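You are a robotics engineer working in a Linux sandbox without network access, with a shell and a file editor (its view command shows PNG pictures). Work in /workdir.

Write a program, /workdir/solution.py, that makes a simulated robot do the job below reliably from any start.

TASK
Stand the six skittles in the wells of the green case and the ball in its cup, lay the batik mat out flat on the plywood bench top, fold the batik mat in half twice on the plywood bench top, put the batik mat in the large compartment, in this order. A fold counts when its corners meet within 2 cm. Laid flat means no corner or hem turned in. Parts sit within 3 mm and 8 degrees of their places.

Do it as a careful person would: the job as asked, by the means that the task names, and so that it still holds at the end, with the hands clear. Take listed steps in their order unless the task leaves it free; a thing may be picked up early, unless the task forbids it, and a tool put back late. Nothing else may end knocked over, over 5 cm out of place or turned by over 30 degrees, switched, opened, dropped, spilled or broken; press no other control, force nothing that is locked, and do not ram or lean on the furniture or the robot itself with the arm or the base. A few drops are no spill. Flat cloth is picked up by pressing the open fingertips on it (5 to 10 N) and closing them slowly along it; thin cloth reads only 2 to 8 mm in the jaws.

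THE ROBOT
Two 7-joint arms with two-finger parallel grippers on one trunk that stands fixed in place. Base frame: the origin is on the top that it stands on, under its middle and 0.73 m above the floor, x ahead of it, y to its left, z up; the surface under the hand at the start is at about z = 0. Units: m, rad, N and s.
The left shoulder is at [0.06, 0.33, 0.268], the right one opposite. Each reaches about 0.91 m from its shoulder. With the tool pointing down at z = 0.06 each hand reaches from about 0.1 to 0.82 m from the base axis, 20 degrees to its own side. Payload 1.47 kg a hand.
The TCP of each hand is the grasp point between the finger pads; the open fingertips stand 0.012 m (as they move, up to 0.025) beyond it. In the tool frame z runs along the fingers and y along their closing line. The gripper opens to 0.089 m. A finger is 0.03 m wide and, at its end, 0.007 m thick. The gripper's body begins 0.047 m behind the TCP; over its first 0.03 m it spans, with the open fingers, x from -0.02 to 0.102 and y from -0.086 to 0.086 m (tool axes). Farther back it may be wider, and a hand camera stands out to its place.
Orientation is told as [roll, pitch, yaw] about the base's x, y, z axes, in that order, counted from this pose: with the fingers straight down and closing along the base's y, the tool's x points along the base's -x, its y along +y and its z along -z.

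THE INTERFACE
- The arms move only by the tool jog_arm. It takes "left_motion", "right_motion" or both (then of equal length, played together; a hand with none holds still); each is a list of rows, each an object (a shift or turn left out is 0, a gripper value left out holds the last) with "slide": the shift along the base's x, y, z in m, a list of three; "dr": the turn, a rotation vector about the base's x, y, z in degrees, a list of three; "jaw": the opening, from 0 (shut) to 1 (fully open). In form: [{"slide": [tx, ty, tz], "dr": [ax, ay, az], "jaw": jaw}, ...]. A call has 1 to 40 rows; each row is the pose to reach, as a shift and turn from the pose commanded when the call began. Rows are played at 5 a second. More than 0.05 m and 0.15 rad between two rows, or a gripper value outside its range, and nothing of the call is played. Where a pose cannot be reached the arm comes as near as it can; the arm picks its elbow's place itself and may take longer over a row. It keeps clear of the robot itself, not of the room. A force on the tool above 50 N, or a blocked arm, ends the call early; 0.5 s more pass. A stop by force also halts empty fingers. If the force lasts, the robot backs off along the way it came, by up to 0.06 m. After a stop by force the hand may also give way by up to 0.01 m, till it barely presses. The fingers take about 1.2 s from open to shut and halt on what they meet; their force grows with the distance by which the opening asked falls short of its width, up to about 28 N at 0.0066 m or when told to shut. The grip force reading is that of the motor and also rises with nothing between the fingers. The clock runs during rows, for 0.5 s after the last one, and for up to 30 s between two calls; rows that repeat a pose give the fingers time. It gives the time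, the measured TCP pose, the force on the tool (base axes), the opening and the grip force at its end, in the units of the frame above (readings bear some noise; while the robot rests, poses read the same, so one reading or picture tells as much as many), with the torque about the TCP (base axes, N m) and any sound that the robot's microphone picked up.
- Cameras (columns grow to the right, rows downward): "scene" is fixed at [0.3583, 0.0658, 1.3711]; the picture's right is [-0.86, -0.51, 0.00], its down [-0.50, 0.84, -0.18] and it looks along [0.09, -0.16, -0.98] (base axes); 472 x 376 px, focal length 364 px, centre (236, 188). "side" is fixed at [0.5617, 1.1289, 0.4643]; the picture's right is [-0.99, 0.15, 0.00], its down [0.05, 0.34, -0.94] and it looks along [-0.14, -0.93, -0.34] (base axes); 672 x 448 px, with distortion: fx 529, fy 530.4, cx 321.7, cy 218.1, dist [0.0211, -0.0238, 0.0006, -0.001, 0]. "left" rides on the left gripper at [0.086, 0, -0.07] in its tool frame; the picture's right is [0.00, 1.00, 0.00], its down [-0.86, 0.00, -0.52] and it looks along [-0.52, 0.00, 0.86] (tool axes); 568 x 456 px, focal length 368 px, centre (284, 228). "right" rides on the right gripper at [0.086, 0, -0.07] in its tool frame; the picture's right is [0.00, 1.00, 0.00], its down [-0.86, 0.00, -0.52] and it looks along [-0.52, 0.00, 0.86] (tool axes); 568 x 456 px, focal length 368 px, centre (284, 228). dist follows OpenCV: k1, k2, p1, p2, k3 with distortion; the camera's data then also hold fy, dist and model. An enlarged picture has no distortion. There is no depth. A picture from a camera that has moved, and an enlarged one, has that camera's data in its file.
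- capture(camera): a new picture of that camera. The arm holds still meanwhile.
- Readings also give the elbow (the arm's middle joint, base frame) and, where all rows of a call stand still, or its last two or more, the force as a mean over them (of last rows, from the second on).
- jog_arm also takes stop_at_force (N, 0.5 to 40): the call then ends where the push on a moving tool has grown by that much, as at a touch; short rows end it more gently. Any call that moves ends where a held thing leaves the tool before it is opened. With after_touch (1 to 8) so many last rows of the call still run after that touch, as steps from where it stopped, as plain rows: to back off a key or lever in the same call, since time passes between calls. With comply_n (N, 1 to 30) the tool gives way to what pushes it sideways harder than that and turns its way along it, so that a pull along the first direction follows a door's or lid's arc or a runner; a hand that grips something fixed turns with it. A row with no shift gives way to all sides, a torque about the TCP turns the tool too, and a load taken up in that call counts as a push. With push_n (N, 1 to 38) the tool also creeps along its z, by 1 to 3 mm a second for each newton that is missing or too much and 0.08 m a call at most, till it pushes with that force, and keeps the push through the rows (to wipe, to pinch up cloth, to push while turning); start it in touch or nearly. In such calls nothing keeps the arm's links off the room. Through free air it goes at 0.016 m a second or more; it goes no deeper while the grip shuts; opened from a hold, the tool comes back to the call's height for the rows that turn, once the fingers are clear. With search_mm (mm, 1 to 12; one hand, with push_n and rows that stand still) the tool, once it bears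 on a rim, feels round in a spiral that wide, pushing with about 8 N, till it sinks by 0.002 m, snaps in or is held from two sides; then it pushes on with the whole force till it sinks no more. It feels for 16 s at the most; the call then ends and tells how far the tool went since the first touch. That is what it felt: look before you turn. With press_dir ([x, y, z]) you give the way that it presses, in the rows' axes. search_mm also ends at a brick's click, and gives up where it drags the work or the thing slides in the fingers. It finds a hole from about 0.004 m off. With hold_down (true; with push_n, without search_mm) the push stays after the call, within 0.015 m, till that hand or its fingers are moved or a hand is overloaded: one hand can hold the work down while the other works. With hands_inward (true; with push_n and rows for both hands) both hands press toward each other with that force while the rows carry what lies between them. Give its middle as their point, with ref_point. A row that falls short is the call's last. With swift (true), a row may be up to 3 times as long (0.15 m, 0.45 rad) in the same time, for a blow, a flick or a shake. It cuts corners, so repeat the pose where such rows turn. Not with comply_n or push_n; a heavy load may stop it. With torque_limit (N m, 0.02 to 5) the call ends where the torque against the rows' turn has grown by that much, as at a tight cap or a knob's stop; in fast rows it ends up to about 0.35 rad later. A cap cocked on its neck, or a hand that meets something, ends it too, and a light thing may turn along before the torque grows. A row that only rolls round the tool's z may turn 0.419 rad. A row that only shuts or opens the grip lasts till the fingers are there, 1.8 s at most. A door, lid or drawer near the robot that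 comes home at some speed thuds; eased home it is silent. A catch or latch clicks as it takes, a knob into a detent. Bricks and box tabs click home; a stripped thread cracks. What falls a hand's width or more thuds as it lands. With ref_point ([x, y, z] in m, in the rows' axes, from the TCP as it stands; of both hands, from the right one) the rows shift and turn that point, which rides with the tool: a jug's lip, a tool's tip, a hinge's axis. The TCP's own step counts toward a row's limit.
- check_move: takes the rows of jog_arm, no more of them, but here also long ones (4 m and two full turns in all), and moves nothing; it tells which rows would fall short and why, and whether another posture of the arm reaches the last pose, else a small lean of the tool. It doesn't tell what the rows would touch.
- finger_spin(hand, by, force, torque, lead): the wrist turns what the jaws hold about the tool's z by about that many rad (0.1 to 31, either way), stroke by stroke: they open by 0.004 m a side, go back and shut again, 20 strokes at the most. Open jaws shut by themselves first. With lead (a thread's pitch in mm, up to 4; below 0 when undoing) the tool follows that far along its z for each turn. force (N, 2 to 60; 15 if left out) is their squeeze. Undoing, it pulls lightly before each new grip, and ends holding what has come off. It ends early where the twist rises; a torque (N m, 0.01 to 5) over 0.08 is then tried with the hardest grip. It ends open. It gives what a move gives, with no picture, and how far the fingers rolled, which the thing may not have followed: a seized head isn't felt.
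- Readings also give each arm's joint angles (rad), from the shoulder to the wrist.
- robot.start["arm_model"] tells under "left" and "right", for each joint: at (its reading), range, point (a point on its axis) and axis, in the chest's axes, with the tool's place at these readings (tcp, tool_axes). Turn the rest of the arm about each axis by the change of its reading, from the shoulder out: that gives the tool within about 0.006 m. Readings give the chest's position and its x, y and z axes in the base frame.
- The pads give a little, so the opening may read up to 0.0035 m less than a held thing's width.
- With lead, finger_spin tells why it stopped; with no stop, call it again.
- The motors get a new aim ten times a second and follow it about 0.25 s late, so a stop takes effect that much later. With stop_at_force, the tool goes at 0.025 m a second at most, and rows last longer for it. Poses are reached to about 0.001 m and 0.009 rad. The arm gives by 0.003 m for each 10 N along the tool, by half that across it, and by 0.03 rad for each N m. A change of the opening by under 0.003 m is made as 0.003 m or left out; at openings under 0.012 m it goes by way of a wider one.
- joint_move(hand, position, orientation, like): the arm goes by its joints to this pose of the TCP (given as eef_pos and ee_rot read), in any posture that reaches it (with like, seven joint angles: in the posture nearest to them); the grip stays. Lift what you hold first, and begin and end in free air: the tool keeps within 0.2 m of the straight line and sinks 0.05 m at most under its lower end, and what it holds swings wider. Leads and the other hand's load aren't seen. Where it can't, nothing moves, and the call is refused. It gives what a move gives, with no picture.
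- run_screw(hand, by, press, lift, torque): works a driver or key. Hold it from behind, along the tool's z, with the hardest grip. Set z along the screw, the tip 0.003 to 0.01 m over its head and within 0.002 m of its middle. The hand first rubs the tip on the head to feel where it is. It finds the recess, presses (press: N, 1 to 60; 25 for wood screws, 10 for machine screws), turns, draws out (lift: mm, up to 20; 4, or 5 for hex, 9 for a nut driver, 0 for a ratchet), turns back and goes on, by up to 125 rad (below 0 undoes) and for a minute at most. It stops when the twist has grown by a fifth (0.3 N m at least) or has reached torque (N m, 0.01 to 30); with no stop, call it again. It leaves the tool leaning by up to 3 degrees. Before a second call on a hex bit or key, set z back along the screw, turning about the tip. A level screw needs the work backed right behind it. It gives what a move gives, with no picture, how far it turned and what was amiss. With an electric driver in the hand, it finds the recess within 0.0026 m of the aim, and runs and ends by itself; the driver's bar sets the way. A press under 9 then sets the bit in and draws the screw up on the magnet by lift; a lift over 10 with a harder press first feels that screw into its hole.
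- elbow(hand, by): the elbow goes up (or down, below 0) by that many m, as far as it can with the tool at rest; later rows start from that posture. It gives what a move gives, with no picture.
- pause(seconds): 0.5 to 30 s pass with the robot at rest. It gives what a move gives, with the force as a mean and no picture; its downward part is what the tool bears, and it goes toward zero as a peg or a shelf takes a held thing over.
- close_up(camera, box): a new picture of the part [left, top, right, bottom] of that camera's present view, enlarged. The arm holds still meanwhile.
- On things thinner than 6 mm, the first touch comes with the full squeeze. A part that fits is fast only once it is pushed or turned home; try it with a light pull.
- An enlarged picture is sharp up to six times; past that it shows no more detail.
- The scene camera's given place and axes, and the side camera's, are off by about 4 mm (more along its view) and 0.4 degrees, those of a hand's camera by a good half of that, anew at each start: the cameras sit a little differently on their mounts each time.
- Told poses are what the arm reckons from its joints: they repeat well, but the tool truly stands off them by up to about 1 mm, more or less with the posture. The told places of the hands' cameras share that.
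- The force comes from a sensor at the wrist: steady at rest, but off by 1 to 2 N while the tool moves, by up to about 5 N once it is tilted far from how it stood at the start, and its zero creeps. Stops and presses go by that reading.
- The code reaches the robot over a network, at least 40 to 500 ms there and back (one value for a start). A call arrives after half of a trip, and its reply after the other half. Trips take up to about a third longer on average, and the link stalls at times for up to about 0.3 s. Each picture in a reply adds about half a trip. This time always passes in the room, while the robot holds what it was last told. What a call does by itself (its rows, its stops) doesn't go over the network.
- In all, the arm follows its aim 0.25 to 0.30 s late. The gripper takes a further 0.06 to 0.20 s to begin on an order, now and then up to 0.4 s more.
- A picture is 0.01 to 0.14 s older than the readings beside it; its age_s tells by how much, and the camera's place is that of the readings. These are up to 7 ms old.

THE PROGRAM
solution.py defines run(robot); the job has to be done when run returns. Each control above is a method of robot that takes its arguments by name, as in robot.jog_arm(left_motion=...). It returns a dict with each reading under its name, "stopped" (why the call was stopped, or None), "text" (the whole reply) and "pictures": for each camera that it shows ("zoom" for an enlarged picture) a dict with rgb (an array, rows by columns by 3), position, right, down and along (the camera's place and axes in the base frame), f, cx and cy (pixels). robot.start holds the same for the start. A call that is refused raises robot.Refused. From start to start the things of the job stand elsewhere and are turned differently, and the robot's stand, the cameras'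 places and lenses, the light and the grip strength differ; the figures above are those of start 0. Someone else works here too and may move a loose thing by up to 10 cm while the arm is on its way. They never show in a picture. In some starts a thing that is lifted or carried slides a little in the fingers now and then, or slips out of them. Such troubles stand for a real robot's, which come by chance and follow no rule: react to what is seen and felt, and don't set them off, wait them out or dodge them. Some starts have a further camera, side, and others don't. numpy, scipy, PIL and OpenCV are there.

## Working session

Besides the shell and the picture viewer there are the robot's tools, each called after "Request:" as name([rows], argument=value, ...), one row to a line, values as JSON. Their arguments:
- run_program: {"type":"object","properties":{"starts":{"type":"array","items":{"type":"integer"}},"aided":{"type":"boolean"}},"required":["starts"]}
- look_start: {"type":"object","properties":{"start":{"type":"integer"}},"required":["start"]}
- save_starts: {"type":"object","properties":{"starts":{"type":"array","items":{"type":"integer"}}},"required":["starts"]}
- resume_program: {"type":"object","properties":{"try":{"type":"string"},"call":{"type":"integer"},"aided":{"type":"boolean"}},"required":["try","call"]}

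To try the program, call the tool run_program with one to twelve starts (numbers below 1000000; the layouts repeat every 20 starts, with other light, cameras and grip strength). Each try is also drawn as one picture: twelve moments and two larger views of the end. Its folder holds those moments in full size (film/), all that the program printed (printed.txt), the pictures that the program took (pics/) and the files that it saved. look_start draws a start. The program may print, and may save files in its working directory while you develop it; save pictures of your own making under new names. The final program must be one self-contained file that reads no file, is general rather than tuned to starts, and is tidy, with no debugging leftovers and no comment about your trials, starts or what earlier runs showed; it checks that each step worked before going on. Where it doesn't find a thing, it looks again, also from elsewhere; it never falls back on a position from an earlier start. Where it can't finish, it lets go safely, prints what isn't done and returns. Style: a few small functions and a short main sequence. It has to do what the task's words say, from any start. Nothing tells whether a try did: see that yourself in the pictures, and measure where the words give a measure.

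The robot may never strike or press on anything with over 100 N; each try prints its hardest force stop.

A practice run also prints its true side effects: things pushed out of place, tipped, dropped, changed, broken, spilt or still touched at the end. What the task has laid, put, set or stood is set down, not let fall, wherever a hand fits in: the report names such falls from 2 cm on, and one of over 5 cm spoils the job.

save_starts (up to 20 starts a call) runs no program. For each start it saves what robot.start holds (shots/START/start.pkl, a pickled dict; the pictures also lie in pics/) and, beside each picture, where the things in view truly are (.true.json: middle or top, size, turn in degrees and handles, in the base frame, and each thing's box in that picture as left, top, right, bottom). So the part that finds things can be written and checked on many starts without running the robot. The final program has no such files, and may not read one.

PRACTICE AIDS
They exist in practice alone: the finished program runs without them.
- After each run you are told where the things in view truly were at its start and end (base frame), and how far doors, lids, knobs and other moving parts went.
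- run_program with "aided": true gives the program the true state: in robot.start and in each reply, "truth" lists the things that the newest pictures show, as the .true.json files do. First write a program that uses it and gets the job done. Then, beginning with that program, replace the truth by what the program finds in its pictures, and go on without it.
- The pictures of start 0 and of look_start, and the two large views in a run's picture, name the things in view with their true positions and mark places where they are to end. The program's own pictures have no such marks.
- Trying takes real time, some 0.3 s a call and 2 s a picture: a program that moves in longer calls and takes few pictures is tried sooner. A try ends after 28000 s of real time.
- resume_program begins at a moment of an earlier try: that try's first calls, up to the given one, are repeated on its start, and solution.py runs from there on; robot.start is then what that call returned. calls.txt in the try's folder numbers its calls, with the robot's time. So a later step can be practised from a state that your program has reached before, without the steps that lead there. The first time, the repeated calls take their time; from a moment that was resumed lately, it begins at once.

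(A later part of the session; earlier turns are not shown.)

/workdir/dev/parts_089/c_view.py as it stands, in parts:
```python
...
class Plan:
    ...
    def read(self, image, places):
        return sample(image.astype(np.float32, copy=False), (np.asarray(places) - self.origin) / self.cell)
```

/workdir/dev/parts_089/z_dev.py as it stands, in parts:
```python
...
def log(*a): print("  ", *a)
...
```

Request:
run_program(starts=[152,153,154,155,156,157,158,159,160,162,163,164], aided=true)

```text
start 152: the program ran to its end; ended at 818 s after 461 calls; force stops 0; side effects: none; picture: runs/089_start152/film.png
truly, at the start (base frame, m): green game case middle [0.732, 0.229, 0.012], turned -179.0 degrees; red ball middle [0.628, 0.177, 0.02], turned -179.0 degrees; wooden skittle middle [0.822, 0.226, 0.041], turned -179.0 degrees; wooden skittle middle [0.754, 0.219, 0.041], turned -179.0 degrees; wooden skittle middle [0.686, 0.223, 0.041], turned -179.0 degrees; wooden skittle middle [0.819, 0.136, 0.041], turned -179.0 degrees; wooden skittle middle [0.751, 0.139, 0.041], turned -179.0 degrees; wooden skittle middle [0.683, 0.133, 0.041], turned -179.0 degrees; batik mat middle [0.312, 0.123, 0.021], its own corners [[0.368, 0.044, 0.001], [0.203, 0.102, 0.001], [0.266, 0.074, 0.023], [0.36, 0.186, 0.001]], 25% lying open; plywood bench top top [0.546, -0.058, 0.0], turned -180.0 degrees; large compartment top [0.733, 0.181, 0.004], turned -179.0 degrees
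truly, at the end (base frame, m): green game case middle [0.732, 0.229, 0.012], turned -179.0 degrees; red ball middle [0.623, 0.345, 0.024], turned -168.0 degrees; wooden skittle middle [0.834, 0.352, 0.041], turned -179.0 degrees; wooden skittle middle [0.801, 0.311, 0.041], turned -178.0 degrees; wooden skittle middle [0.731, 0.308, 0.041], turned -179.0 degrees; wooden skittle middle [0.66, 0.309, 0.041], turned -179.0 degrees; wooden skittle middle [0.695, 0.35, 0.041], turned -179.0 degrees; wooden skittle middle [0.764, 0.351, 0.041], turned -179.0 degrees; batik mat middle [0.742, 0.18, 0.008], its own corners [[0.65, 0.103, 0.017], [0.642, 0.111, 0.005], [0.643, 0.108, 0.006], [0.646, 0.104, 0.017]], 26% lying open; plywood bench top top [0.546, -0.058, 0.0], turned -180.0 degrees; large compartment top [0.733, 0.181, 0.004], turned -179.0 degrees
p0.30 S! p0.38 S! L-1:0.34>0.35 S! L1:0.25>0.26 S! L-1:0.30>0.31 S!25(1f:33,1 3n:7,18) L1:0.31>0.31 S!12(0n:1,8 1n:14,20 3f:15,1) L1:0.29>0.29 S!12(0n:0,8 1n:7,19 3f:11,1) I S2(1n:0,9) F7/7 [r0:1,4=19/8] G14/8 [a0:18,-9=28/26] [a0:7,-2=16/11] P16/11 | Done: the skittles, the ball and the folded mat are in the case.

start 153: the program ran to its end; ended at 680 s after 400 calls; force stops 0; side effects: none; picture: runs/089_start153/film.png
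truly, at the start (base frame, m): green game case middle [0.62, 0.161, 0.012], turned 134.0 degrees; red ball middle [0.511, 0.201, 0.02], turned 134.0 degrees; wooden skittle middle [0.68, 0.093, 0.041], turned 134.0 degrees; wooden skittle middle [0.628, 0.138, 0.041], turned 134.0 degrees; wooden skittle middle [0.584, 0.19, 0.041], turned 134.0 degrees; wooden skittle middle [0.612, 0.034, 0.041], turned 134.0 degrees; wooden skittle middle [0.568, 0.086, 0.041], turned 134.0 degrees; wooden skittle middle [0.516, 0.131, 0.041], turned 134.0 degrees; batik mat middle [0.291, 0.184, 0.025], its own corners [[0.359, 0.123, 0.001], [0.198, 0.16, 0.002], [0.248, 0.12, 0.007], [0.355, 0.248, 0.001]], 21% lying open; plywood bench top top [0.496, -0.058, 0.0], turned -180.0 degrees; large compartment top [0.585, 0.127, 0.004], turned 134.0 degrees
truly, at the end (base frame, m): green game case middle [0.62, 0.161, 0.012], turned 134.0 degrees; red ball middle [0.629, 0.32, 0.024], turned 130.0 degrees; wooden skittle middle [0.781, 0.171, 0.041], turned 134.0 degrees; wooden skittle middle [0.726, 0.167, 0.041], turned 135.0 degrees; wooden skittle middle [0.677, 0.217, 0.041], turned 134.0 degrees; wooden skittle middle [0.628, 0.266, 0.041], turned 135.0 degrees; wooden skittle middle [0.683, 0.271, 0.041], turned 134.0 degrees; wooden skittle middle [0.732, 0.222, 0.041], turned 134.0 degrees; batik mat middle [0.585, 0.127, 0.008], its own corners [[0.61, 0.007, 0.007], [0.612, 0.006, 0.011], [0.604, 0.008, 0.016], [0.612, 0.01, 0.005]], 26% lying open; plywood bench top top [0.496, -0.058, 0.0], turned -180.0 degrees; large compartment top [0.585, 0.127, 0.004], turned 134.0 degrees
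p0.22 S! p0.21 S! p0.36 S! L1:0.26>0.29 S! L-1:0.32>0.32 S!13(1f:10,1) I S8() F7/7 [r0:3,6=20/9] G13/10 [a0:18,-3=18/18] [a0:8,-2=14/8] P14/8 | Done: the skittles, the ball and the folded mat are in the case.

start 154: the program ran to its end; ended at 869 s after 467 calls; force stops 0; side effects: none; picture: runs/089_start154/film.png
truly, at the start (base frame, m): green game case middle [0.658, 0.127, 0.012], turned 77.0 degrees; red ball middle [0.633, 0.241, 0.02], turned 77.0 degrees; wooden skittle middle [0.632, 0.041, 0.041], turned 77.0 degrees; wooden skittle middle [0.643, 0.108, 0.041], turned 77.0 degrees; wooden skittle middle [0.664, 0.173, 0.041], turned 77.0 degrees; wooden skittle middle [0.546, 0.066, 0.041], turned 77.0 degrees; wooden skittle middle [0.566, 0.131, 0.041], turned 77.0 degrees; wooden skittle middle [0.577, 0.199, 0.041], turned 77.0 degrees; batik mat middle [0.33, 0.1, 0.02], its own corners [[0.382, 0.012, 0.001], [0.222, 0.072, 0.007], [0.205, 0.085, 0.027], [0.413, 0.149, 0.001]], 29% lying open; plywood bench top top [0.546, -0.058, 0.0], turned -180.0 degrees; large compartment top [0.611, 0.138, 0.004], turned 77.0 degrees
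truly, at the end (base frame, m): green game case middle [0.658, 0.127, 0.012], turned 77.0 degrees; red ball middle [0.797, 0.204, 0.024], turned -93.0 degrees; wooden skittle middle [0.753, -0.004, 0.041], turned 77.0 degrees; wooden skittle middle [0.72, 0.04, 0.041], turned 77.0 degrees; wooden skittle middle [0.737, 0.109, 0.041], turned 77.0 degrees; wooden skittle middle [0.752, 0.177, 0.041], turned 77.0 degrees; wooden skittle middle [0.784, 0.133, 0.041], turned 77.0 degrees; wooden skittle middle [0.769, 0.065, 0.041], turned 77.0 degrees; batik mat middle [0.602, 0.134, 0.008], its own corners [[0.631, 0.02, 0.012], [0.642, 0.016, 0.007], [0.64, 0.015, 0.006], [0.639, 0.02, 0.015]], 26% lying open; plywood bench top top [0.546, -0.058, 0.0], turned -180.0 degrees; large compartment top [0.611, 0.138, 0.004], turned 77.0 degrees
p0.36 S! L-1:0.27>0.29 S! L1:0.30>0.32 S!4(3n:0,8) I S4() F4/4 [r0:6,5=13/5] G9/5 [a0:19,11=19/18] [a0:9,2=12/9] P!12/9 [a0:22,9=20/19] [a0:12,7=14/13] [a0:10,5=13/12] P!13/12 [a0:27,10=25/24] [a0:10,6=14/13] [a0:9,4=13/12] P13/12 | Done: the skittles, the ball and the folded mat are in the case.

start 155: the program ran to its end; ended at 697 s after 415 calls; force stops 0; side effects: none; picture: runs/089_start155/film.png
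truly, at the start (base frame, m): green game case middle [0.739, 0.152, 0.012], turned 3.0 degrees; red ball middle [0.842, 0.207, 0.02], turned 3.0 degrees; wooden skittle middle [0.649, 0.153, 0.041], turned 3.0 degrees; wooden skittle middle [0.717, 0.161, 0.041], turned 3.0 degrees; wooden skittle middle [0.785, 0.159, 0.041], turned 3.0 degrees; wooden skittle middle [0.65, 0.243, 0.041], turned 3.0 degrees; wooden skittle middle [0.718, 0.241, 0.041], turned 3.0 degrees; wooden skittle middle [0.786, 0.249, 0.041], turned 3.0 degrees; batik mat middle [0.35, 0.105, 0.021], its own corners [[0.367, 0.006, 0.001], [0.238, 0.117, 0.002], [0.309, 0.102, 0.033], [0.445, 0.123, 0.001]], 23% lying open; plywood bench top top [0.546, -0.058, 0.0], turned -180.0 degrees; large compartment top [0.737, 0.201, 0.004], turned 3.0 degrees
truly, at the end (base frame, m): green game case middle [0.739, 0.152, 0.012], turned 3.0 degrees; red ball middle [0.851, 0.039, 0.024], turned 6.0 degrees; wooden skittle middle [0.639, 0.027, 0.041], turned 3.0 degrees; wooden skittle middle [0.672, 0.069, 0.041], turned 2.0 degrees; wooden skittle middle [0.742, 0.072, 0.041], turned 2.0 degrees; wooden skittle middle [0.812, 0.076, 0.041], turned 3.0 degrees; wooden skittle middle [0.779, 0.032, 0.041], turned 2.0 degrees; wooden skittle middle [0.709, 0.029, 0.041], turned 3.0 degrees; batik mat middle [0.735, 0.201, 0.008], its own corners [[0.64, 0.129, 0.017], [0.634, 0.135, 0.005], [0.634, 0.132, 0.008], [0.634, 0.13, 0.017]], 26% lying open; plywood bench top top [0.546, -0.058, 0.0], turned -180.0 degrees; large compartment top [0.737, 0.201, 0.004], turned 3.0 degrees
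p0.38 S! L-1:0.29>0.32 S! L1:0.30>0.32 S! L-1:0.30>0.31 S!17(3n:20,21) L1:0.32>0.33 S!13(0n:4,15 1n:0,9 2f:1,10 3f:11,1) I S1(0n:0,9 2f:0,8) F10/9 [r0:5,4=20/7] G14/9 [a0:16,-4=21/18] [a0:7,-1=15/8] P15/8 | Done: the skittles, the ball and the folded mat are in the case.

start 156: the program ran to its end; ended at 675 s after 392 calls; force stops 0; side effects: none; picture: runs/089_start156/film.png
truly, at the start (base frame, m): green game case middle [0.733, 0.18, 0.012], turned 58.0 degrees; red ball middle [0.746, 0.295, 0.02], turned 58.0 degrees; wooden skittle middle [0.682, 0.106, 0.041], turned 58.0 degrees; wooden skittle middle [0.713, 0.166, 0.041], turned 58.0 degrees; wooden skittle middle [0.753, 0.222, 0.041], turned 58.0 degrees; wooden skittle middle [0.608, 0.157, 0.041], turned 58.0 degrees; wooden skittle middle [0.648, 0.213, 0.041], turned 58.0 degrees; wooden skittle middle [0.679, 0.273, 0.041], turned 58.0 degrees; batik mat middle [0.419, 0.215, 0.023], its own corners [[0.465, 0.133, 0.001], [0.317, 0.208, 0.001], [0.363, 0.159, 0.018], [0.489, 0.274, 0.001]], 21% lying open; plywood bench top top [0.546, -0.058, 0.0], turned -180.0 degrees; large compartment top [0.692, 0.205, 0.004], turned 58.0 degrees
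truly, at the end (base frame, m): green game case middle [0.733, 0.18, 0.012], turned 58.0 degrees; red ball middle [0.89, 0.209, 0.024], turned -57.0 degrees; wooden skittle middle [0.782, 0.027, 0.041], turned 58.0 degrees; wooden skittle middle [0.763, 0.079, 0.041], turned 58.0 degrees; wooden skittle middle [0.801, 0.138, 0.041], turned 59.0 degrees; wooden skittle middle [0.837, 0.197, 0.041], turned 59.0 degrees; wooden skittle middle [0.855, 0.146, 0.041], turned 58.0 degrees; wooden skittle middle [0.819, 0.086, 0.041], turned 58.0 degrees; batik mat middle [0.679, 0.203, 0.008], its own corners [[0.565, 0.164, 0.015], [0.566, 0.158, 0.006], [0.563, 0.158, 0.009], [0.566, 0.155, 0.009]], 26% lying open; plywood bench top top [0.546, -0.058, 0.0], turned -180.0 degrees; large compartment top [0.692, 0.205, 0.004], turned 58.0 degrees
p0.27 S! s-1:0.23>0.23 S! L-1:0.33>0.40 S! L1:0.29>0.31 S!14(3f:27,23) I S6(3f:10,18) F24/14 [r0:7,2=19/12] G12/11 [a0:21,0=22/22] [a0:9,1=11/9] P11/9 | Done: the skittles, the ball and the folded mat are in the case.

start 157: the program ran to its end; ended at 1144 s after 668 calls; force stops 0; side effects: none; picture: runs/089_start157/film.png
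truly, at the start (base frame, m): green game case middle [0.738, 0.163, 0.012], turned 5.0 degrees; red ball middle [0.839, 0.221, 0.02], turned 5.0 degrees; wooden skittle middle [0.648, 0.16, 0.041], turned 5.0 degrees; wooden skittle middle [0.715, 0.171, 0.041], turned 5.0 degrees; wooden skittle middle [0.783, 0.171, 0.041], turned 5.0 degrees; wooden skittle middle [0.646, 0.251, 0.041], turned 5.0 degrees; wooden skittle middle [0.714, 0.251, 0.041], turned 5.0 degrees; wooden skittle middle [0.781, 0.262, 0.041], turned 5.0 degrees; batik mat middle [0.315, 0.153, 0.022], its own corners [[0.403, 0.094, 0.001], [0.245, 0.078, 0.02], [0.287, 0.129, 0.07], [0.408, 0.211, 0.014]], 26% lying open; plywood bench top top [0.546, -0.058, 0.0], turned -180.0 degrees; large compartment top [0.734, 0.211, 0.004], turned 5.0 degrees
truly, at the end (base frame, m): green game case middle [0.738, 0.163, 0.012], turned 5.0 degrees; red ball middle [0.854, 0.054, 0.024], turned 11.0 degrees; wooden skittle middle [0.645, 0.032, 0.041], turned 5.0 degrees; wooden skittle middle [0.675, 0.077, 0.041], turned 5.0 degrees; wooden skittle middle [0.745, 0.083, 0.041], turned 4.0 degrees; wooden skittle middle [0.814, 0.089, 0.041], turned 4.0 degrees; wooden skittle middle [0.783, 0.044, 0.041], turned 4.0 degrees; wooden skittle middle [0.714, 0.038, 0.041], turned 6.0 degrees; batik mat middle [0.457, -0.091, 0.002], its own corners [[0.428, -0.343, 0.001], [0.251, 0.013, 0.001], [0.488, 0.16, 0.001], [0.664, -0.202, 0.019]], 98% lying open; plywood bench top top [0.546, -0.058, 0.0], turned -180.0 degrees; large compartment top [0.734, 0.211, 0.004], turned 5.0 degrees
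p0.37 S! L-1:0.27>0.29 S!16(2n:10,1 3n:16,1) L1:0.32>0.33 S!4(0n:3,16 1n:0,12 2f:1,9) I S! H S! L1:0.25>0.24 S! s1:0.23>0.24 S! L-1:0.28>0.32 S! L-1:0.32>0.32 S! L1:0.25>0.25 S!66(1f:103,1 2n:1,10 3n:29,1) L-1:0.32>0.32 S! L1:0.25>0.26 S! L-1:0.25>0.26 S! H S! L1:0.32>0.33 S!16(1f:20,18 2n:0,15 3n:10,1) L-1:0.31>0.32 S! L-1:0.30>0.32 S!25(1n:36,1 3f:26,18) I S!13(1n:20,1 3f:20,19) | Not done: dev time limit.

start 158: the program ran to its end; ended at 1143 s after 534 calls; force stops 0; side effects: game mat is still touched; picture: runs/089_start158/film.png
truly, at the start (base frame, m): green game case middle [0.695, 0.176, 0.012], turned 118.0 degrees; red ball middle [0.601, 0.245, 0.02], turned 118.0 degrees; wooden skittle middle [0.733, 0.094, 0.041], turned 118.0 degrees; wooden skittle middle [0.696, 0.152, 0.041], turned 118.0 degrees; wooden skittle middle [0.669, 0.215, 0.041], turned 118.0 degrees; wooden skittle middle [0.651, 0.057, 0.041], turned 118.0 degrees; wooden skittle middle [0.623, 0.119, 0.041], turned 118.0 degrees; wooden skittle middle [0.587, 0.177, 0.041], turned 118.0 degrees; batik mat middle [0.365, 0.183, 0.025], its own corners [[0.421, 0.109, 0.001], [0.265, 0.172, 0.001], [0.332, 0.139, 0.013], [0.448, 0.226, 0.008]], 18% lying open; plywood bench top top [0.546, -0.058, 0.0], turned -180.0 degrees; large compartment top [0.652, 0.153, 0.004], turned 118.0 degrees
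truly, at the end (base frame, m): green game case middle [0.695, 0.176, 0.012], turned 118.0 degrees; red ball middle [0.749, 0.326, 0.024], turned 107.0 degrees; wooden skittle middle [0.852, 0.141, 0.041], turned 118.0 degrees; wooden skittle middle [0.798, 0.152, 0.041], turned 119.0 degrees; wooden skittle middle [0.766, 0.213, 0.041], turned 118.0 degrees; wooden skittle middle [0.732, 0.276, 0.041], turned 118.0 degrees; wooden skittle middle [0.786, 0.265, 0.041], turned 118.0 degrees; wooden skittle middle [0.819, 0.203, 0.041], turned 119.0 degrees; batik mat middle [0.421, -0.104, 0.017], its own corners [[0.33, 0.101, 0.014], [0.443, -0.221, 0.011], [0.476, -0.262, 0.021], [0.365, -0.043, 0.001]], 29% lying open; plywood bench top top [0.546, -0.058, 0.0], turned -180.0 degrees; large compartment top [0.652, 0.153, 0.004], turned 118.0 degrees; teal t-shirt middle [0.895, -0.201, 0.032], its own corners (two of the hem, then the upper outer ends) [[0.891, -0.122, 0.001], [0.899, -0.194, 0.001], [0.797, -0.25, 0.001], [0.972, -0.146, 0.001]], the middle of its top edge [0.873, -0.284, 0.005], 20% lying open
p0.22 S! p0.32 S! L1:0.26>0.35 S!6() I S4() F28/28 [r0:9,29=36/35] G!30/30 H S! p0.13 S! p0.16 S! p0.24 S! p0.29 S! p0.37 S! p0.36 KeyError('dev time limit')

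start 159: the program ran to its end; ended at 785 s after 429 calls; force stops 0; side effects: none; picture: runs/089_start159/film.png
truly, at the start (base frame, m): green game case middle [0.66, 0.146, 0.012], turned 166.0 degrees; red ball middle [0.546, 0.122, 0.02], turned 166.0 degrees; wooden skittle middle [0.746, 0.12, 0.041], turned 166.0 degrees; wooden skittle middle [0.679, 0.131, 0.041], turned 166.0 degrees; wooden skittle middle [0.614, 0.152, 0.041], turned 166.0 degrees; wooden skittle middle [0.72, 0.034, 0.041], turned 166.0 degrees; wooden skittle middle [0.655, 0.055, 0.041], turned 166.0 degrees; wooden skittle middle [0.588, 0.066, 0.041], turned 166.0 degrees; batik mat middle [0.325, 0.166, 0.021], its own corners [[0.402, 0.102, 0.001], [0.235, 0.114, 0.012], [0.305, 0.124, 0.04], [0.387, 0.237, 0.007]], 24% lying open; plywood bench top top [0.546, -0.058, 0.0], turned -180.0 degrees; large compartment top [0.649, 0.099, 0.004], turned 166.0 degrees
truly, at the end (base frame, m): green game case middle [0.66, 0.146, 0.012], turned 166.0 degrees; red ball middle [0.584, 0.286, 0.024], turned 177.0 degrees; wooden skittle middle [0.791, 0.239, 0.041], turned 166.0 degrees; wooden skittle middle [0.748, 0.208, 0.041], turned 161.0 degrees; wooden skittle middle [0.679, 0.224, 0.041], turned 166.0 degrees; wooden skittle middle [0.611, 0.241, 0.041], turned 167.0 degrees; wooden skittle middle [0.655, 0.273, 0.041], turned 166.0 degrees; wooden skittle middle [0.722, 0.255, 0.041], turned 166.0 degrees; batik mat middle [0.65, 0.096, 0.008], its own corners [[0.538, 0.052, 0.018], [0.534, 0.062, 0.005], [0.533, 0.058, 0.007], [0.533, 0.056, 0.008]], 26% lying open; plywood bench top top [0.546, -0.058, 0.0], turned -180.0 degrees;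 large compartment top [0.649, 0.099, 0.004], turned 166.0 degrees
p0.27 S! p0.35 S! L1:0.24>0.32 S! L-1:0.29>0.30 S!16(3n:19,1) L1:0.31>0.32 S!5(0n:4,16 2f:0,11) I S2(0n:0,11 2f:0,10) F10/8 [r0:5,-0=23/13] G14/8 [a0:18,-4=24/21] [a0:8,-1=17/11] P17/11 | Done: the skittles, the ball and the folded mat are in the case.

start 160: the program ran to its end; ended at 1088 s after 603 calls; force stops 0; side effects: none; picture: runs/089_start160/film.png
truly, at the start (base frame, m): green game case middle [0.752, 0.179, 0.012], turned 23.0 degrees; red ball middle [0.829, 0.266, 0.02], turned 23.0 degrees; wooden skittle middle [0.667, 0.149, 0.041], turned 23.0 degrees; wooden skittle middle [0.727, 0.18, 0.041], turned 23.0 degrees; wooden skittle middle [0.792, 0.201, 0.041], turned 23.0 degrees; wooden skittle middle [0.636, 0.234, 0.041], turned 23.0 degrees; wooden skittle middle [0.701, 0.255, 0.041], turned 23.0 degrees; wooden skittle middle [0.762, 0.286, 0.041], turned 23.0 degrees; batik mat middle [0.32, 0.183, 0.023], its own corners [[0.356, 0.086, 0.001], [0.202, 0.17, 0.005], [0.237, 0.152, 0.013], [0.426, 0.185, 0.001]], 24% lying open; plywood bench top top [0.546, -0.058, 0.0], turned -180.0 degrees; large compartment top [0.733, 0.224, 0.004], turned 23.0 degrees
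truly, at the end (base frame, m): green game case middle [0.752, 0.179, 0.012], turned 23.0 degrees; red ball middle [0.896, 0.112, 0.024], turned 10.0 degrees; wooden skittle middle [0.702, 0.026, 0.041], turned 22.0 degrees; wooden skittle middle [0.719, 0.078, 0.041], turned 23.0 degrees; wooden skittle middle [0.783, 0.106, 0.041], turned 24.0 degrees; wooden skittle middle [0.847, 0.133, 0.041], turned 23.0 degrees; wooden skittle middle [0.831, 0.079, 0.041], turned 23.0 degrees; wooden skittle middle [0.766, 0.053, 0.041], turned 23.0 degrees; batik mat middle [0.724, 0.219, 0.008], its own corners [[0.606, 0.239, 0.005], [0.613, 0.24, 0.032], [0.6, 0.239, 0.014], [0.616, 0.244, 0.007]], 26% lying open; plywood bench top top [0.546, -0.058, 0.0], turned -180.0 degrees; large compartment top [0.733, 0.224, 0.004], turned 23.0 degrees
p0.37 S! s1:0.20>0.26 S! L1:0.32>0.33 S!24(3f:29,1) L-1:0.31>0.32 S!3(0f:0,13 1f:2,13 2n:0,13) I S1(0f:0,11 1f:0,8) F10/2 [r6:8,3=132/132] G!49/49 H S! L1:0.31>0.32 S!8(0n:1,12 1n:12,12 2f:2,9 3f:10,1) I S9(0n:0,8 1n:4,14 2f:0,9 3f:9,1) F26/24 [r0:4,3=33/25] G25/19 [a0:16,5=32/21] [a0:11,1=28/16] [a0:9,2=28/17] P28/17 | Done: the skittles, the ball and the folded mat are in the case.

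start 162: the program ran to its end; ended at 776 s after 447 calls; force stops 0; side effects: none; picture: runs/089_start162/film.png
truly, at the start (base frame, m): green game case middle [0.739, 0.164, 0.012], turned 15.0 degrees; red ball middle [0.828, 0.239, 0.02], turned 15.0 degrees; wooden skittle middle [0.651, 0.146, 0.041], turned 15.0 degrees; wooden skittle middle [0.715, 0.168, 0.041], turned 15.0 degrees; wooden skittle middle [0.782, 0.181, 0.041], turned 15.0 degrees; wooden skittle middle [0.633, 0.235, 0.041], turned 15.0 degrees; wooden skittle middle [0.7, 0.247, 0.041], turned 15.0 degrees; wooden skittle middle [0.764, 0.269, 0.041], turned 15.0 degrees; batik mat middle [0.324, 0.147, 0.021], its own corners [[0.401, 0.094, 0.001], [0.233, 0.108, 0.004], [0.307, 0.098, 0.045], [0.437, 0.228, 0.001]], 24% lying open; plywood bench top top [0.546, -0.058, 0.0], turned -180.0 degrees; large compartment top [0.727, 0.211, 0.004], turned 15.0 degrees
truly, at the end (base frame, m): green game case middle [0.739, 0.164, 0.012], turned 15.0 degrees; red ball middle [0.872, 0.077, 0.024], turned 22.0 degrees; wooden skittle middle [0.667, 0.019, 0.041], turned 17.0 degrees; wooden skittle middle [0.692, 0.069, 0.041], turned 15.0 degrees; wooden skittle middle [0.759, 0.087, 0.041], turned 22.0 degrees; wooden skittle middle [0.827, 0.104, 0.041], turned 15.0 degrees; wooden skittle middle [0.804, 0.055, 0.041], turned 15.0 degrees; wooden skittle middle [0.735, 0.038, 0.041], turned 15.0 degrees; batik mat middle [0.735, 0.204, 0.008], its own corners [[0.66, 0.111, 0.014], [0.654, 0.115, 0.005], [0.655, 0.11, 0.006], [0.655, 0.11, 0.008]], 26% lying open; plywood bench top top [0.546, -0.058, 0.0], turned -180.0 degrees; large compartment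 top [0.727, 0.211, 0.004], turned 15.0 degrees
p0.35 S! L1:0.25>0.26 S! s-1:0.23>0.23 S! s-1:0.24>0.22 S! L-1:0.31>0.32 S!15(3f:18,1) s-1:0.19>0.20 S!14(1n:2,13 2f:5,16 3f:22,16) I S8(2f:1,10 3f:4,18) F23/12 [r2:7,7=24/12] G8/5 [a0:13,-0=15/13] [a0:8,3=12/7] P12/7 | Done: the skittles, the ball and the folded mat are in the case.

start 163: the program ran to its end; ended at 884 s after 522 calls; force stops 0; side effects: none; picture: runs/089_start163/film.png
truly, at the start (base frame, m): green game case middle [0.736, 0.163, 0.012], turned 97.0 degrees; red ball middle [0.673, 0.261, 0.02], turned 97.0 degrees; wooden skittle middle [0.743, 0.073, 0.041], turned 97.0 degrees; wooden skittle middle [0.729, 0.14, 0.041], turned 97.0 degrees; wooden skittle middle [0.725, 0.208, 0.041], turned 97.0 degrees; wooden skittle middle [0.653, 0.066, 0.041], turned 97.0 degrees; wooden skittle middle [0.649, 0.134, 0.041], turned 97.0 degrees; wooden skittle middle [0.635, 0.201, 0.041], turned 97.0 degrees; batik mat middle [0.325, 0.119, 0.024], its own corners [[0.391, 0.056, 0.001], [0.235, 0.086, 0.001], [0.296, 0.063, 0.032], [0.433, 0.177, 0.001]], 22% lying open; plywood bench top top [0.546, -0.058, 0.0], turned -180.0 degrees; large compartment top [0.688, 0.157, 0.004], turned 97.0 degrees
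truly, at the end (base frame, m): green game case middle [0.736, 0.163, 0.012], turned 97.0 degrees; red ball middle [0.839, 0.285, 0.024], turned 83.0 degrees; wooden skittle middle [0.871, 0.076, 0.041], turned 97.0 degrees; wooden skittle middle [0.824, 0.105, 0.041], turned 98.0 degrees; wooden skittle middle [0.815, 0.174, 0.041], turned 98.0 degrees; wooden skittle middle [0.806, 0.244, 0.041], turned 98.0 degrees; wooden skittle middle [0.852, 0.214, 0.041], turned 97.0 degrees; wooden skittle middle [0.862, 0.144, 0.041], turned 97.0 degrees; batik mat middle [0.687, 0.157, 0.008], its own corners [[0.615, 0.258, 0.021], [0.61, 0.25, 0.013], [0.61, 0.25, 0.006], [0.612, 0.252, 0.019]], 26% lying open; plywood bench top top [0.546, -0.058, 0.0], turned -180.0 degrees; large compartment top [0.688, 0.157, 0.004], turned 97.0 degrees
p0.34 S! p0.31 S! L1:0.24>0.27 S! s-1:0.22>0.23 S! s1:0.24>0.25 S! H S! L1:0.31>0.32 S!8(1f:10,18 2n:8,1) I S5(1f:1,13) F14/13 [r6:24,6=49/37] G14/10 [a0:19,13=21/19] [a0:14,3=19/11] [a0:9,6=18/11] P18/9 | Done: the skittles, the ball and the folded mat are in the case.

start 164: the program ran to its end; ended at 759 s after 410 calls; force stops 0; side effects: none; picture: runs/089_start164/film.png
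truly, at the start (base frame, m): green game case middle [0.697, 0.163, 0.012], turned 106.0 degrees; red ball middle [0.62, 0.25, 0.02], turned 106.0 degrees; wooden skittle middle [0.717, 0.075, 0.041], turned 106.0 degrees; wooden skittle middle [0.694, 0.139, 0.041], turned 106.0 degrees; wooden skittle middle [0.679, 0.206, 0.041], turned 106.0 degrees; wooden skittle middle [0.63, 0.055, 0.041], turned 106.0 degrees; wooden skittle middle [0.615, 0.121, 0.041], turned 106.0 degrees; wooden skittle middle [0.592, 0.185, 0.041], turned 106.0 degrees; batik mat middle [0.346, 0.2, 0.026], its own corners [[0.374, 0.107, 0.001], [0.243, 0.173, 0.016], [0.29, 0.169, 0.051], [0.44, 0.221, 0.001]], 21% lying open; plywood bench top top [0.546, -0.058, 0.0], turned -180.0 degrees; large compartment top [0.65, 0.149, 0.004], turned 106.0 degrees
truly, at the end (base frame, m): green game case middle [0.697, 0.163, 0.012], turned 106.0 degrees; red ball middle [0.78, 0.299, 0.024], turned 98.0 degrees; wooden skittle middle [0.844, 0.098, 0.041], turned 106.0 degrees; wooden skittle middle [0.793, 0.119, 0.041], turned 107.0 degrees; wooden skittle middle [0.774, 0.185, 0.041], turned 106.0 degrees; wooden skittle middle [0.755, 0.253, 0.041], turned 107.0 degrees; wooden skittle middle [0.804, 0.232, 0.041], turned 106.0 degrees; wooden skittle middle [0.824, 0.165, 0.041], turned 106.0 degrees; batik mat middle [0.65, 0.143, 0.008], its own corners [[0.61, 0.033, 0.007], [0.611, 0.021, 0.013], [0.609, 0.028, 0.015], [0.612, 0.032, 0.006]], 26% lying open; plywood bench top top [0.546, -0.058, 0.0], turned -180.0 degrees; large compartment top [0.651, 0.149, 0.004], turned 106.0 degrees
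p0.16 S! p0.40 S! L1:0.31>0.34 S! L-1:0.31>0.33 S!4() I S4() F4/4 [r0:5,5=15/8] G12/9 [a0:20,-8=25/24] [a0:13,-3=13/13] [a0:12,1=12/10] P13/12 | Done: the skittles, the ball and the folded mat are in the case.
```

```bash
cd /workdir; python3 - <<'EOF'
import re
def seg(s, a, n=0, maxl=60):
    L=open(f'runs/089_start{s}/log.txt').read().split('\n'); st=[i for i,l in enumerate(L) if l.startswith('   step')]
    print('=====',s); 
    for l in L[st[a]:st[a+1]+1][:maxl]:
        if not l.startswith(('   site','   top','   call')): print(l[:230])
seg(157,2)
seg(158,3)
EOF
```

```text
===== 157
   step0 sides [285 411] area 0.990 flaws [4 2 1 2] 7 true [[-144, 205, 16], [-149, -208, 12], [142, -206, 9], [145, 205, 1]] gaps [289 291 411 413 500 506]
   MAT  [[0.193, 0.052, 0.016], [0.359, -0.326, 0.012], [0.623, -0.204, 0.009], [0.456, 0.171, 0.001]] open 0.96 top 0.016 {}
   MAT  [[0.193, 0.052, 0.016], [0.359, -0.326, 0.012], [0.623, -0.204, 0.009], [0.456, 0.171, 0.001]] open 0.96 top 0.016 {}
#221 pic {'camera': 'scene'}
#222 t351.6 joint L [0.43  0.108 0.19 ] r[ -3   0 159] F[0.2, -0.2, 0.1] o39.6 c0.22 s-0.0
#223 t353.0 jog_a L [0.43 0.11 0.06] r[ -3   0 159] F[-0.3, 0.0, 0.1] o12.3 c0.23 s0.0
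#224 t354.8 jog_a L [0.43 0.11 0.03] r[ -3   0 159] F[-0.1, 0.1, 0.1] o12.3 c0.24 s0.0
#225 t356.4 jog_a L [0.431 0.108 0.027] r[ -3   0 159] F[-1.7, -0.1, 8.3] o12.3 c0.24 s0.0
#226 t361.4 jog_a L [0.445 0.145 0.014] r[ -1   0 159] F[-1.5, -0.9, 6.4] o89.1 c0.25 s0.0
#227 t362.4 jog_a L [0.444 0.147 0.057] r[ -1   0 159] F[-0.1, 0.1, 0.0] o88.8 c0.24 s0.0
#228 t363.8 jog_a L [0.444 0.147 0.191] r[ -1   0 159] F[-0.3, -0.4, -0.3] o88.8 c0.23 s-0.0
#229 t365.8 joint L [0.255 0.03  0.191] r[ 3  0 69] F[0.0, -0.1, -0.1] o88.8 c0.24 s-0.0
#230 t367.2 jog_a L [0.255 0.03  0.059] r[ 4  0 69] F[-0.1, 0.0, -0.2] o12.3 c0.20 s-0.0
#231 t369.0 jog_a L [0.256 0.029 0.031] r[ 3  0 70] F[-0.1, -0.3, -0.1] o12.3 c0.20 s0.0
#232 t370.6 jog_a L [0.257 0.028 0.027] r[ 3  0 70] F[1.1, 1.4, 8.2] o12.3 c0.19 s0.0
#233 t375.6 jog_a L [0.22  0.043 0.014] r[ 0  0 70] F[1.2, 0.4, 5.5] o89.1 c0.19 s0.0
#234 t376.6 jog_a L [0.218 0.044 0.058] r[ 1  0 70] F[-0.2, -0.4, -0.1] o88.8 c0.21 s-0.0
#235 t380.0 joint R [ 0.561 -0.18   0.19 ] r[-3  0 69] F[-0.3, -0.8, 0.4] o39.6 c0.14 s0.7
#236 t381.6 jog_a R [ 0.561 -0.182  0.06 ] r[-3  0 69] F[0.1, -0.6, 0.6] o12.3 c0.15 s0.7
#237 t383.4 jog_a R [ 0.562 -0.181  0.03 ] r[-3  0 69] F[0.2, -0.6, -0.2] o12.3 c0.16 s0.7
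#238 t385.0 jog_a R [ 0.564 -0.18   0.027] r[-3  0 69] F[-1.1, -0.5, 7.9] o12.3 c0.16 s0.7
#239 t390.0 jog_a R [ 0.6   -0.194  0.014] r[-1  0 69] F[-0.8, 0.7, 6.3] o89.1 c0.20 s0.7
#240 t391.1 jog_a R [ 0.599 -0.194  0.057] r[-1  0 69] F[0.1, -0.2, 0.2] o88.8 c0.19 s0.7
#241 t392.5 jog_a R [ 0.599 -0.194  0.19 ] r[-1  0 69] F[0.2, -0.1, 0.4] o88.5 c0.17 s0.7
#242 t395.1 joint R [ 0.386 -0.26   0.19 ] r[  3   0 159] F[0.3, -0.8, 0.1] o88.5 c0.06 s0.6
#243 t396.4 jog_a R [ 0.387 -0.259  0.093] r[  3   0 160] F[0.2, -0.1, 0.5] o19.2 c0.10 s0.5
#244 t397.4 elbow R [ 0.387 -0.26   0.093] r[  3   0 160] F[0.0, -0.6, 0.0] o12.3 c0.05 s0.7
#245 t398.2 jog_a R [ 0.386 -0.26   0.06 ] r[  3   0 159] F[0.0, -0.7, 0.6] o12.3 c0.07 s0.6
#246 t400.1 jog_a R [ 0.387 -0.26   0.03 ] r[  3   0 160] F[0.2, -0.3, 0.3] o12.3 c0.08 s0.6
#247 t401.6 jog_a R [ 0.388 -0.26   0.027] r[  3   0 160] F[0.6, -0.9, 5.7] o12.3 c0.09 s0.6
#248 t406.6 jog_a R [ 0.374 -0.298  0.012] r[  1   0 160] F[0.2, 0.2, 4.8] o90.0 c0.12 s0.5
#249 t407.7 jog_a R [ 0.373 -0.298  0.059] r[  1   1 160] F[0.4, -0.6, 0.1] o88.8 c0.08 s0.6
#250 t409.1 jog_a L [0.218 0.044 0.19 ] r[ 1  0 69] F[0.3, -0.5, 0.0] o88.8 c0.27 s-0.0 R [ 0.373 -0.298  0.19 ] r[  1   1 160] F[0.0, -0.6, 0.0] o88.8 c0.02 s0.8
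#251 t411.9 joint L [0.381 0.481 0.48 ] r[   0   63 -180] F[-1.0, 0.2, -0.2] o88.8 c0.04 s0.1
#252 t414.3 joint R [ 0.5  -0.35  0.64] r[   0   63 -180] F[0.3, -0.2, 0.1] o88.8 c0.06 s0.6
#253 pic {'camera': 'scene'}
#254 pic {'camera': 'scene', 'box': [193, 119, 365, 256]}
    area 0.0527 whole True [([0.434, -0.097], -78, np.float32(1.0), True), ([0.641, -0.486], 111, np.float32(0.41), True), ([0.403, -0.363], 80, np.float32(1.0), False), ([0.439, -0.369], 23, np.float32(0.83), False)]
   MAT  [[0.401, -0.364, 0.002], [0.643, -0.487, 0.001], [0.437, -0.368, 0.001], [0.434, -0.093, 0.001]] open 0.45 top 0.05 {}
   MAT step0 [[0.401, -0.364, 0.002], [0.643, -0.487, 0.001], [0.437, -0.368, 0.001], [0.434, -0.093, 0.001]] open 0.45 top 0.05 {}
   step0 sides [195 404] area 0.443 flaws [127  68  16  22] 97 true [[-97, 4, 2], [57, -220, 1], [-67, -17, 1], [62, 226, 1]] gaps [ 36 238 271 273 275 446]
===== 158
   step0 sides [290 408] area 0.998 flaws [1 4 2 2] 4 true [[149, 209, 1], [144, -207, 1], [-146, -205, 3], [-143, 206, 1]] gaps [291 291 411 416 503 508]
   MAT  [[0.46, 0.153, 0.001], [0.648, -0.218, 0.001], [0.389, -0.35, 0.003], [0.203, 0.016, 0.001]] open 0.98 top 0.011 {}
   MAT  [[0.46, 0.153, 0.001], [0.648, -0.218, 0.001], [0.389, -0.35, 0.003], [0.203, 0.016, 0.001]] open 0.98 top 0.011 {}
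#252 t525.7 jog_a L [0.38 0.48 0.48] r[   0   63 -180] F[0.0, 0.2, -0.2] o40.0 c0.04 s0.0 R [ 0.5  -0.35  0.64] r[  0  63 180] F[-0.3, -0.3, 0.0] o40.0 c0.06 s0.6
#253 t528.6 joint L [0.341 0.059 0.19 ] r[  0   0 118] F[-0.2, 0.2, -0.1] o40.0 c0.23 s-0.0
#254 t531.3 joint R [ 0.507 -0.26   0.19 ] r[  0   0 118] F[0.2, -0.3, -0.6] o40.0 c0.12 s0.6
#255 t532.5 jog_a L [0.341 0.059 0.17 ] r[  0   0 118] F[-0.1, 0.3, -0.5] o40.0 c0.23 s-0.0 R [ 0.507 -0.261  0.17 ] r[  0   0 118] F[0.3, -0.4, -0.6] o40.0 c0.12 s0.6
#256 pic {'camera': 'left'}
   middle 0.0010000000000000113
   take left [0.33 0.08] -> [0.333 0.083] -63 0.0 False
#257 pic {'camera': 'right'}
   middle 1.0408340855860843e-17
   take right [ 0.518 -0.282] -> [ 0.517 -0.279] 117 0.0 False
#258 t536.2 jog_a L [0.343 0.061 0.058] r[  0   0 117] F[0.0, 0.4, -0.7] o40.0 c0.21 s0.0 R [ 0.506 -0.258  0.058] r[  0   0 117] F[0.2, -0.3, -0.4] o40.0 c0.14 s0.6
#259 t538.5 jog_a L [0.344 0.062 0.03 ] r[  0   0 118] F[-0.1, 0.3, -0.7] o40.0 c0.21 s0.0 R [ 0.506 -0.258  0.03 ] r[  0   0 117] F[0.2, -0.2, -0.2] o40.0 c0.14 s0.6
#260 t540.5 jog_a L [0.346 0.06  0.025] r[  0   0 118] F[-1.8, 1.6, 8.3] o40.5 c0.21 s0.0 R [ 0.508 -0.258  0.026] r[  0   0 117] F[-1.8, 0.0, 7.9] o40.5 c0.15 s0.6
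#261 t545.3 jog_a L [0.345 0.06  0.026] r[  0   1 117] F[-0.5, -0.4, 5.4] o2.4 c0.21 s0.0 R [ 0.508 -0.258  0.026] r[  0   0 118] F[-2.4, -0.1, 8.8] o2.4 c0.15 s0.6
#262 t546.6 jog_a L [0.344 0.062 0.044] r[  0   0 117] F[0.2, -0.2, -0.2] o2.4 c0.21 s0.0 R [ 0.506 -0.257  0.044] r[  0   0 118] F[0.1, 0.0, -0.2] o2.4 c0.14 s0.6
#263 t549.1 jog_a L [0.344 0.061 0.175] r[  0   0 117] F[-0.1, 0.2, -0.4] o2.4 c0.23 s-0.0 R [ 0.507 -0.258  0.175] r[  0   0 118] F[0.1, -0.2, -0.9] o2.4 c0.12 s0.6
#264 t551.5 jog_a L [0.499 0.156 0.17 ] r[  0   0 115] F[-0.4, 0.2, -0.4] o2.4 c0.24 s-0.0 R [ 0.648 -0.163  0.169] r[  0   0 115] F[0.0, -0.3, -0.6] o2.4 c0.21 s0.8
#265 t553.6 pause
#266 t555.8 jog_a L [0.377 0.097 0.117] r[  0   0 115] F[0.0, 0.1, -0.4] o2.4 c0.22 s0.0 R [ 0.523 -0.22   0.117] r[  0   0 115] F[0.1, -0.1, -0.8] o2.4 c0.13 s0.7
#267 t558.3 jog_a L [0.28  0.056 0.036] r[  0   0 115] F[0.1, 0.2, -0.1] o2.4 c0.21 s0.0 R [ 0.431 -0.266  0.036] r[  0   0 115] F[0.1, -0.3, -0.2] o2.4 c0.11 s0.6
#268 t561.5 jog_a L [0.28  0.056 0.036] r[  0   0 115] F[0.1, 0.2, -0.1] o40.5 c0.21 s0.0 R [ 0.431 -0.267  0.036] r[  0   0 115] F[0.5, -0.4, -0.4] o40.5 c0.11 s0.6
#269 t563.4 jog_a L [0.28  0.056 0.19 ] r[  0   0 115] F[-0.3, 0.0, -0.3] o40.5 c0.25 s-0.0 R [ 0.431 -0.266  0.19 ] r[  0   0 115] F[0.2, -0.4, -0.5] o40.5 c0.06 s0.7
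#270 t566.6 joint L [0.38  0.481 0.48 ] r[   0   63 -180] F[0.4, 0.3, -0.6] o40.5 c0.04 s0.0
#271 t569.4 joint R [ 0.499 -0.35   0.64 ] r[  0  63 180] F[-0.3, -0.2, -0.5] o40.5 c0.05 s0.6
#272 pic {'camera': 'scene'}
#273 pic {'camera': 'scene', 'box': [173, 158, 308, 266]}
    area 0.0606 whole True [([0.386, 0.135], -105, np.float32(1.0), True), ([0.432, -0.299], 65, np.float32(0.12), True), ([0.26, 0.071], -18, np.float32(0.02), True), ([0.56, -0.239], 159, np.float32(0.91), False)]
   MAT  [[0.388, 0.138, 0.002], [0.562, -0.241, 0.001], [0.543, -0.262, 0.003], [0.39, 0.127, 0.001]] open 0.53 top 0.024 {}
   MAT step1 [[0.388, 0.138, 0.002], [0.562, -0.241, 0.001], [0.543, -0.262, 0.003], [0.39, 0.127, 0.001]] open 0.53 top 0.024 {}
   step1 sides [145 417] area 0.510 flaws [5 1 9 6] 8 true [[68, 214, 2], [69, -203, 1], [43, -214, 3], [65, 203, 1]] gaps [ 11  28 406 417 418 429]
```

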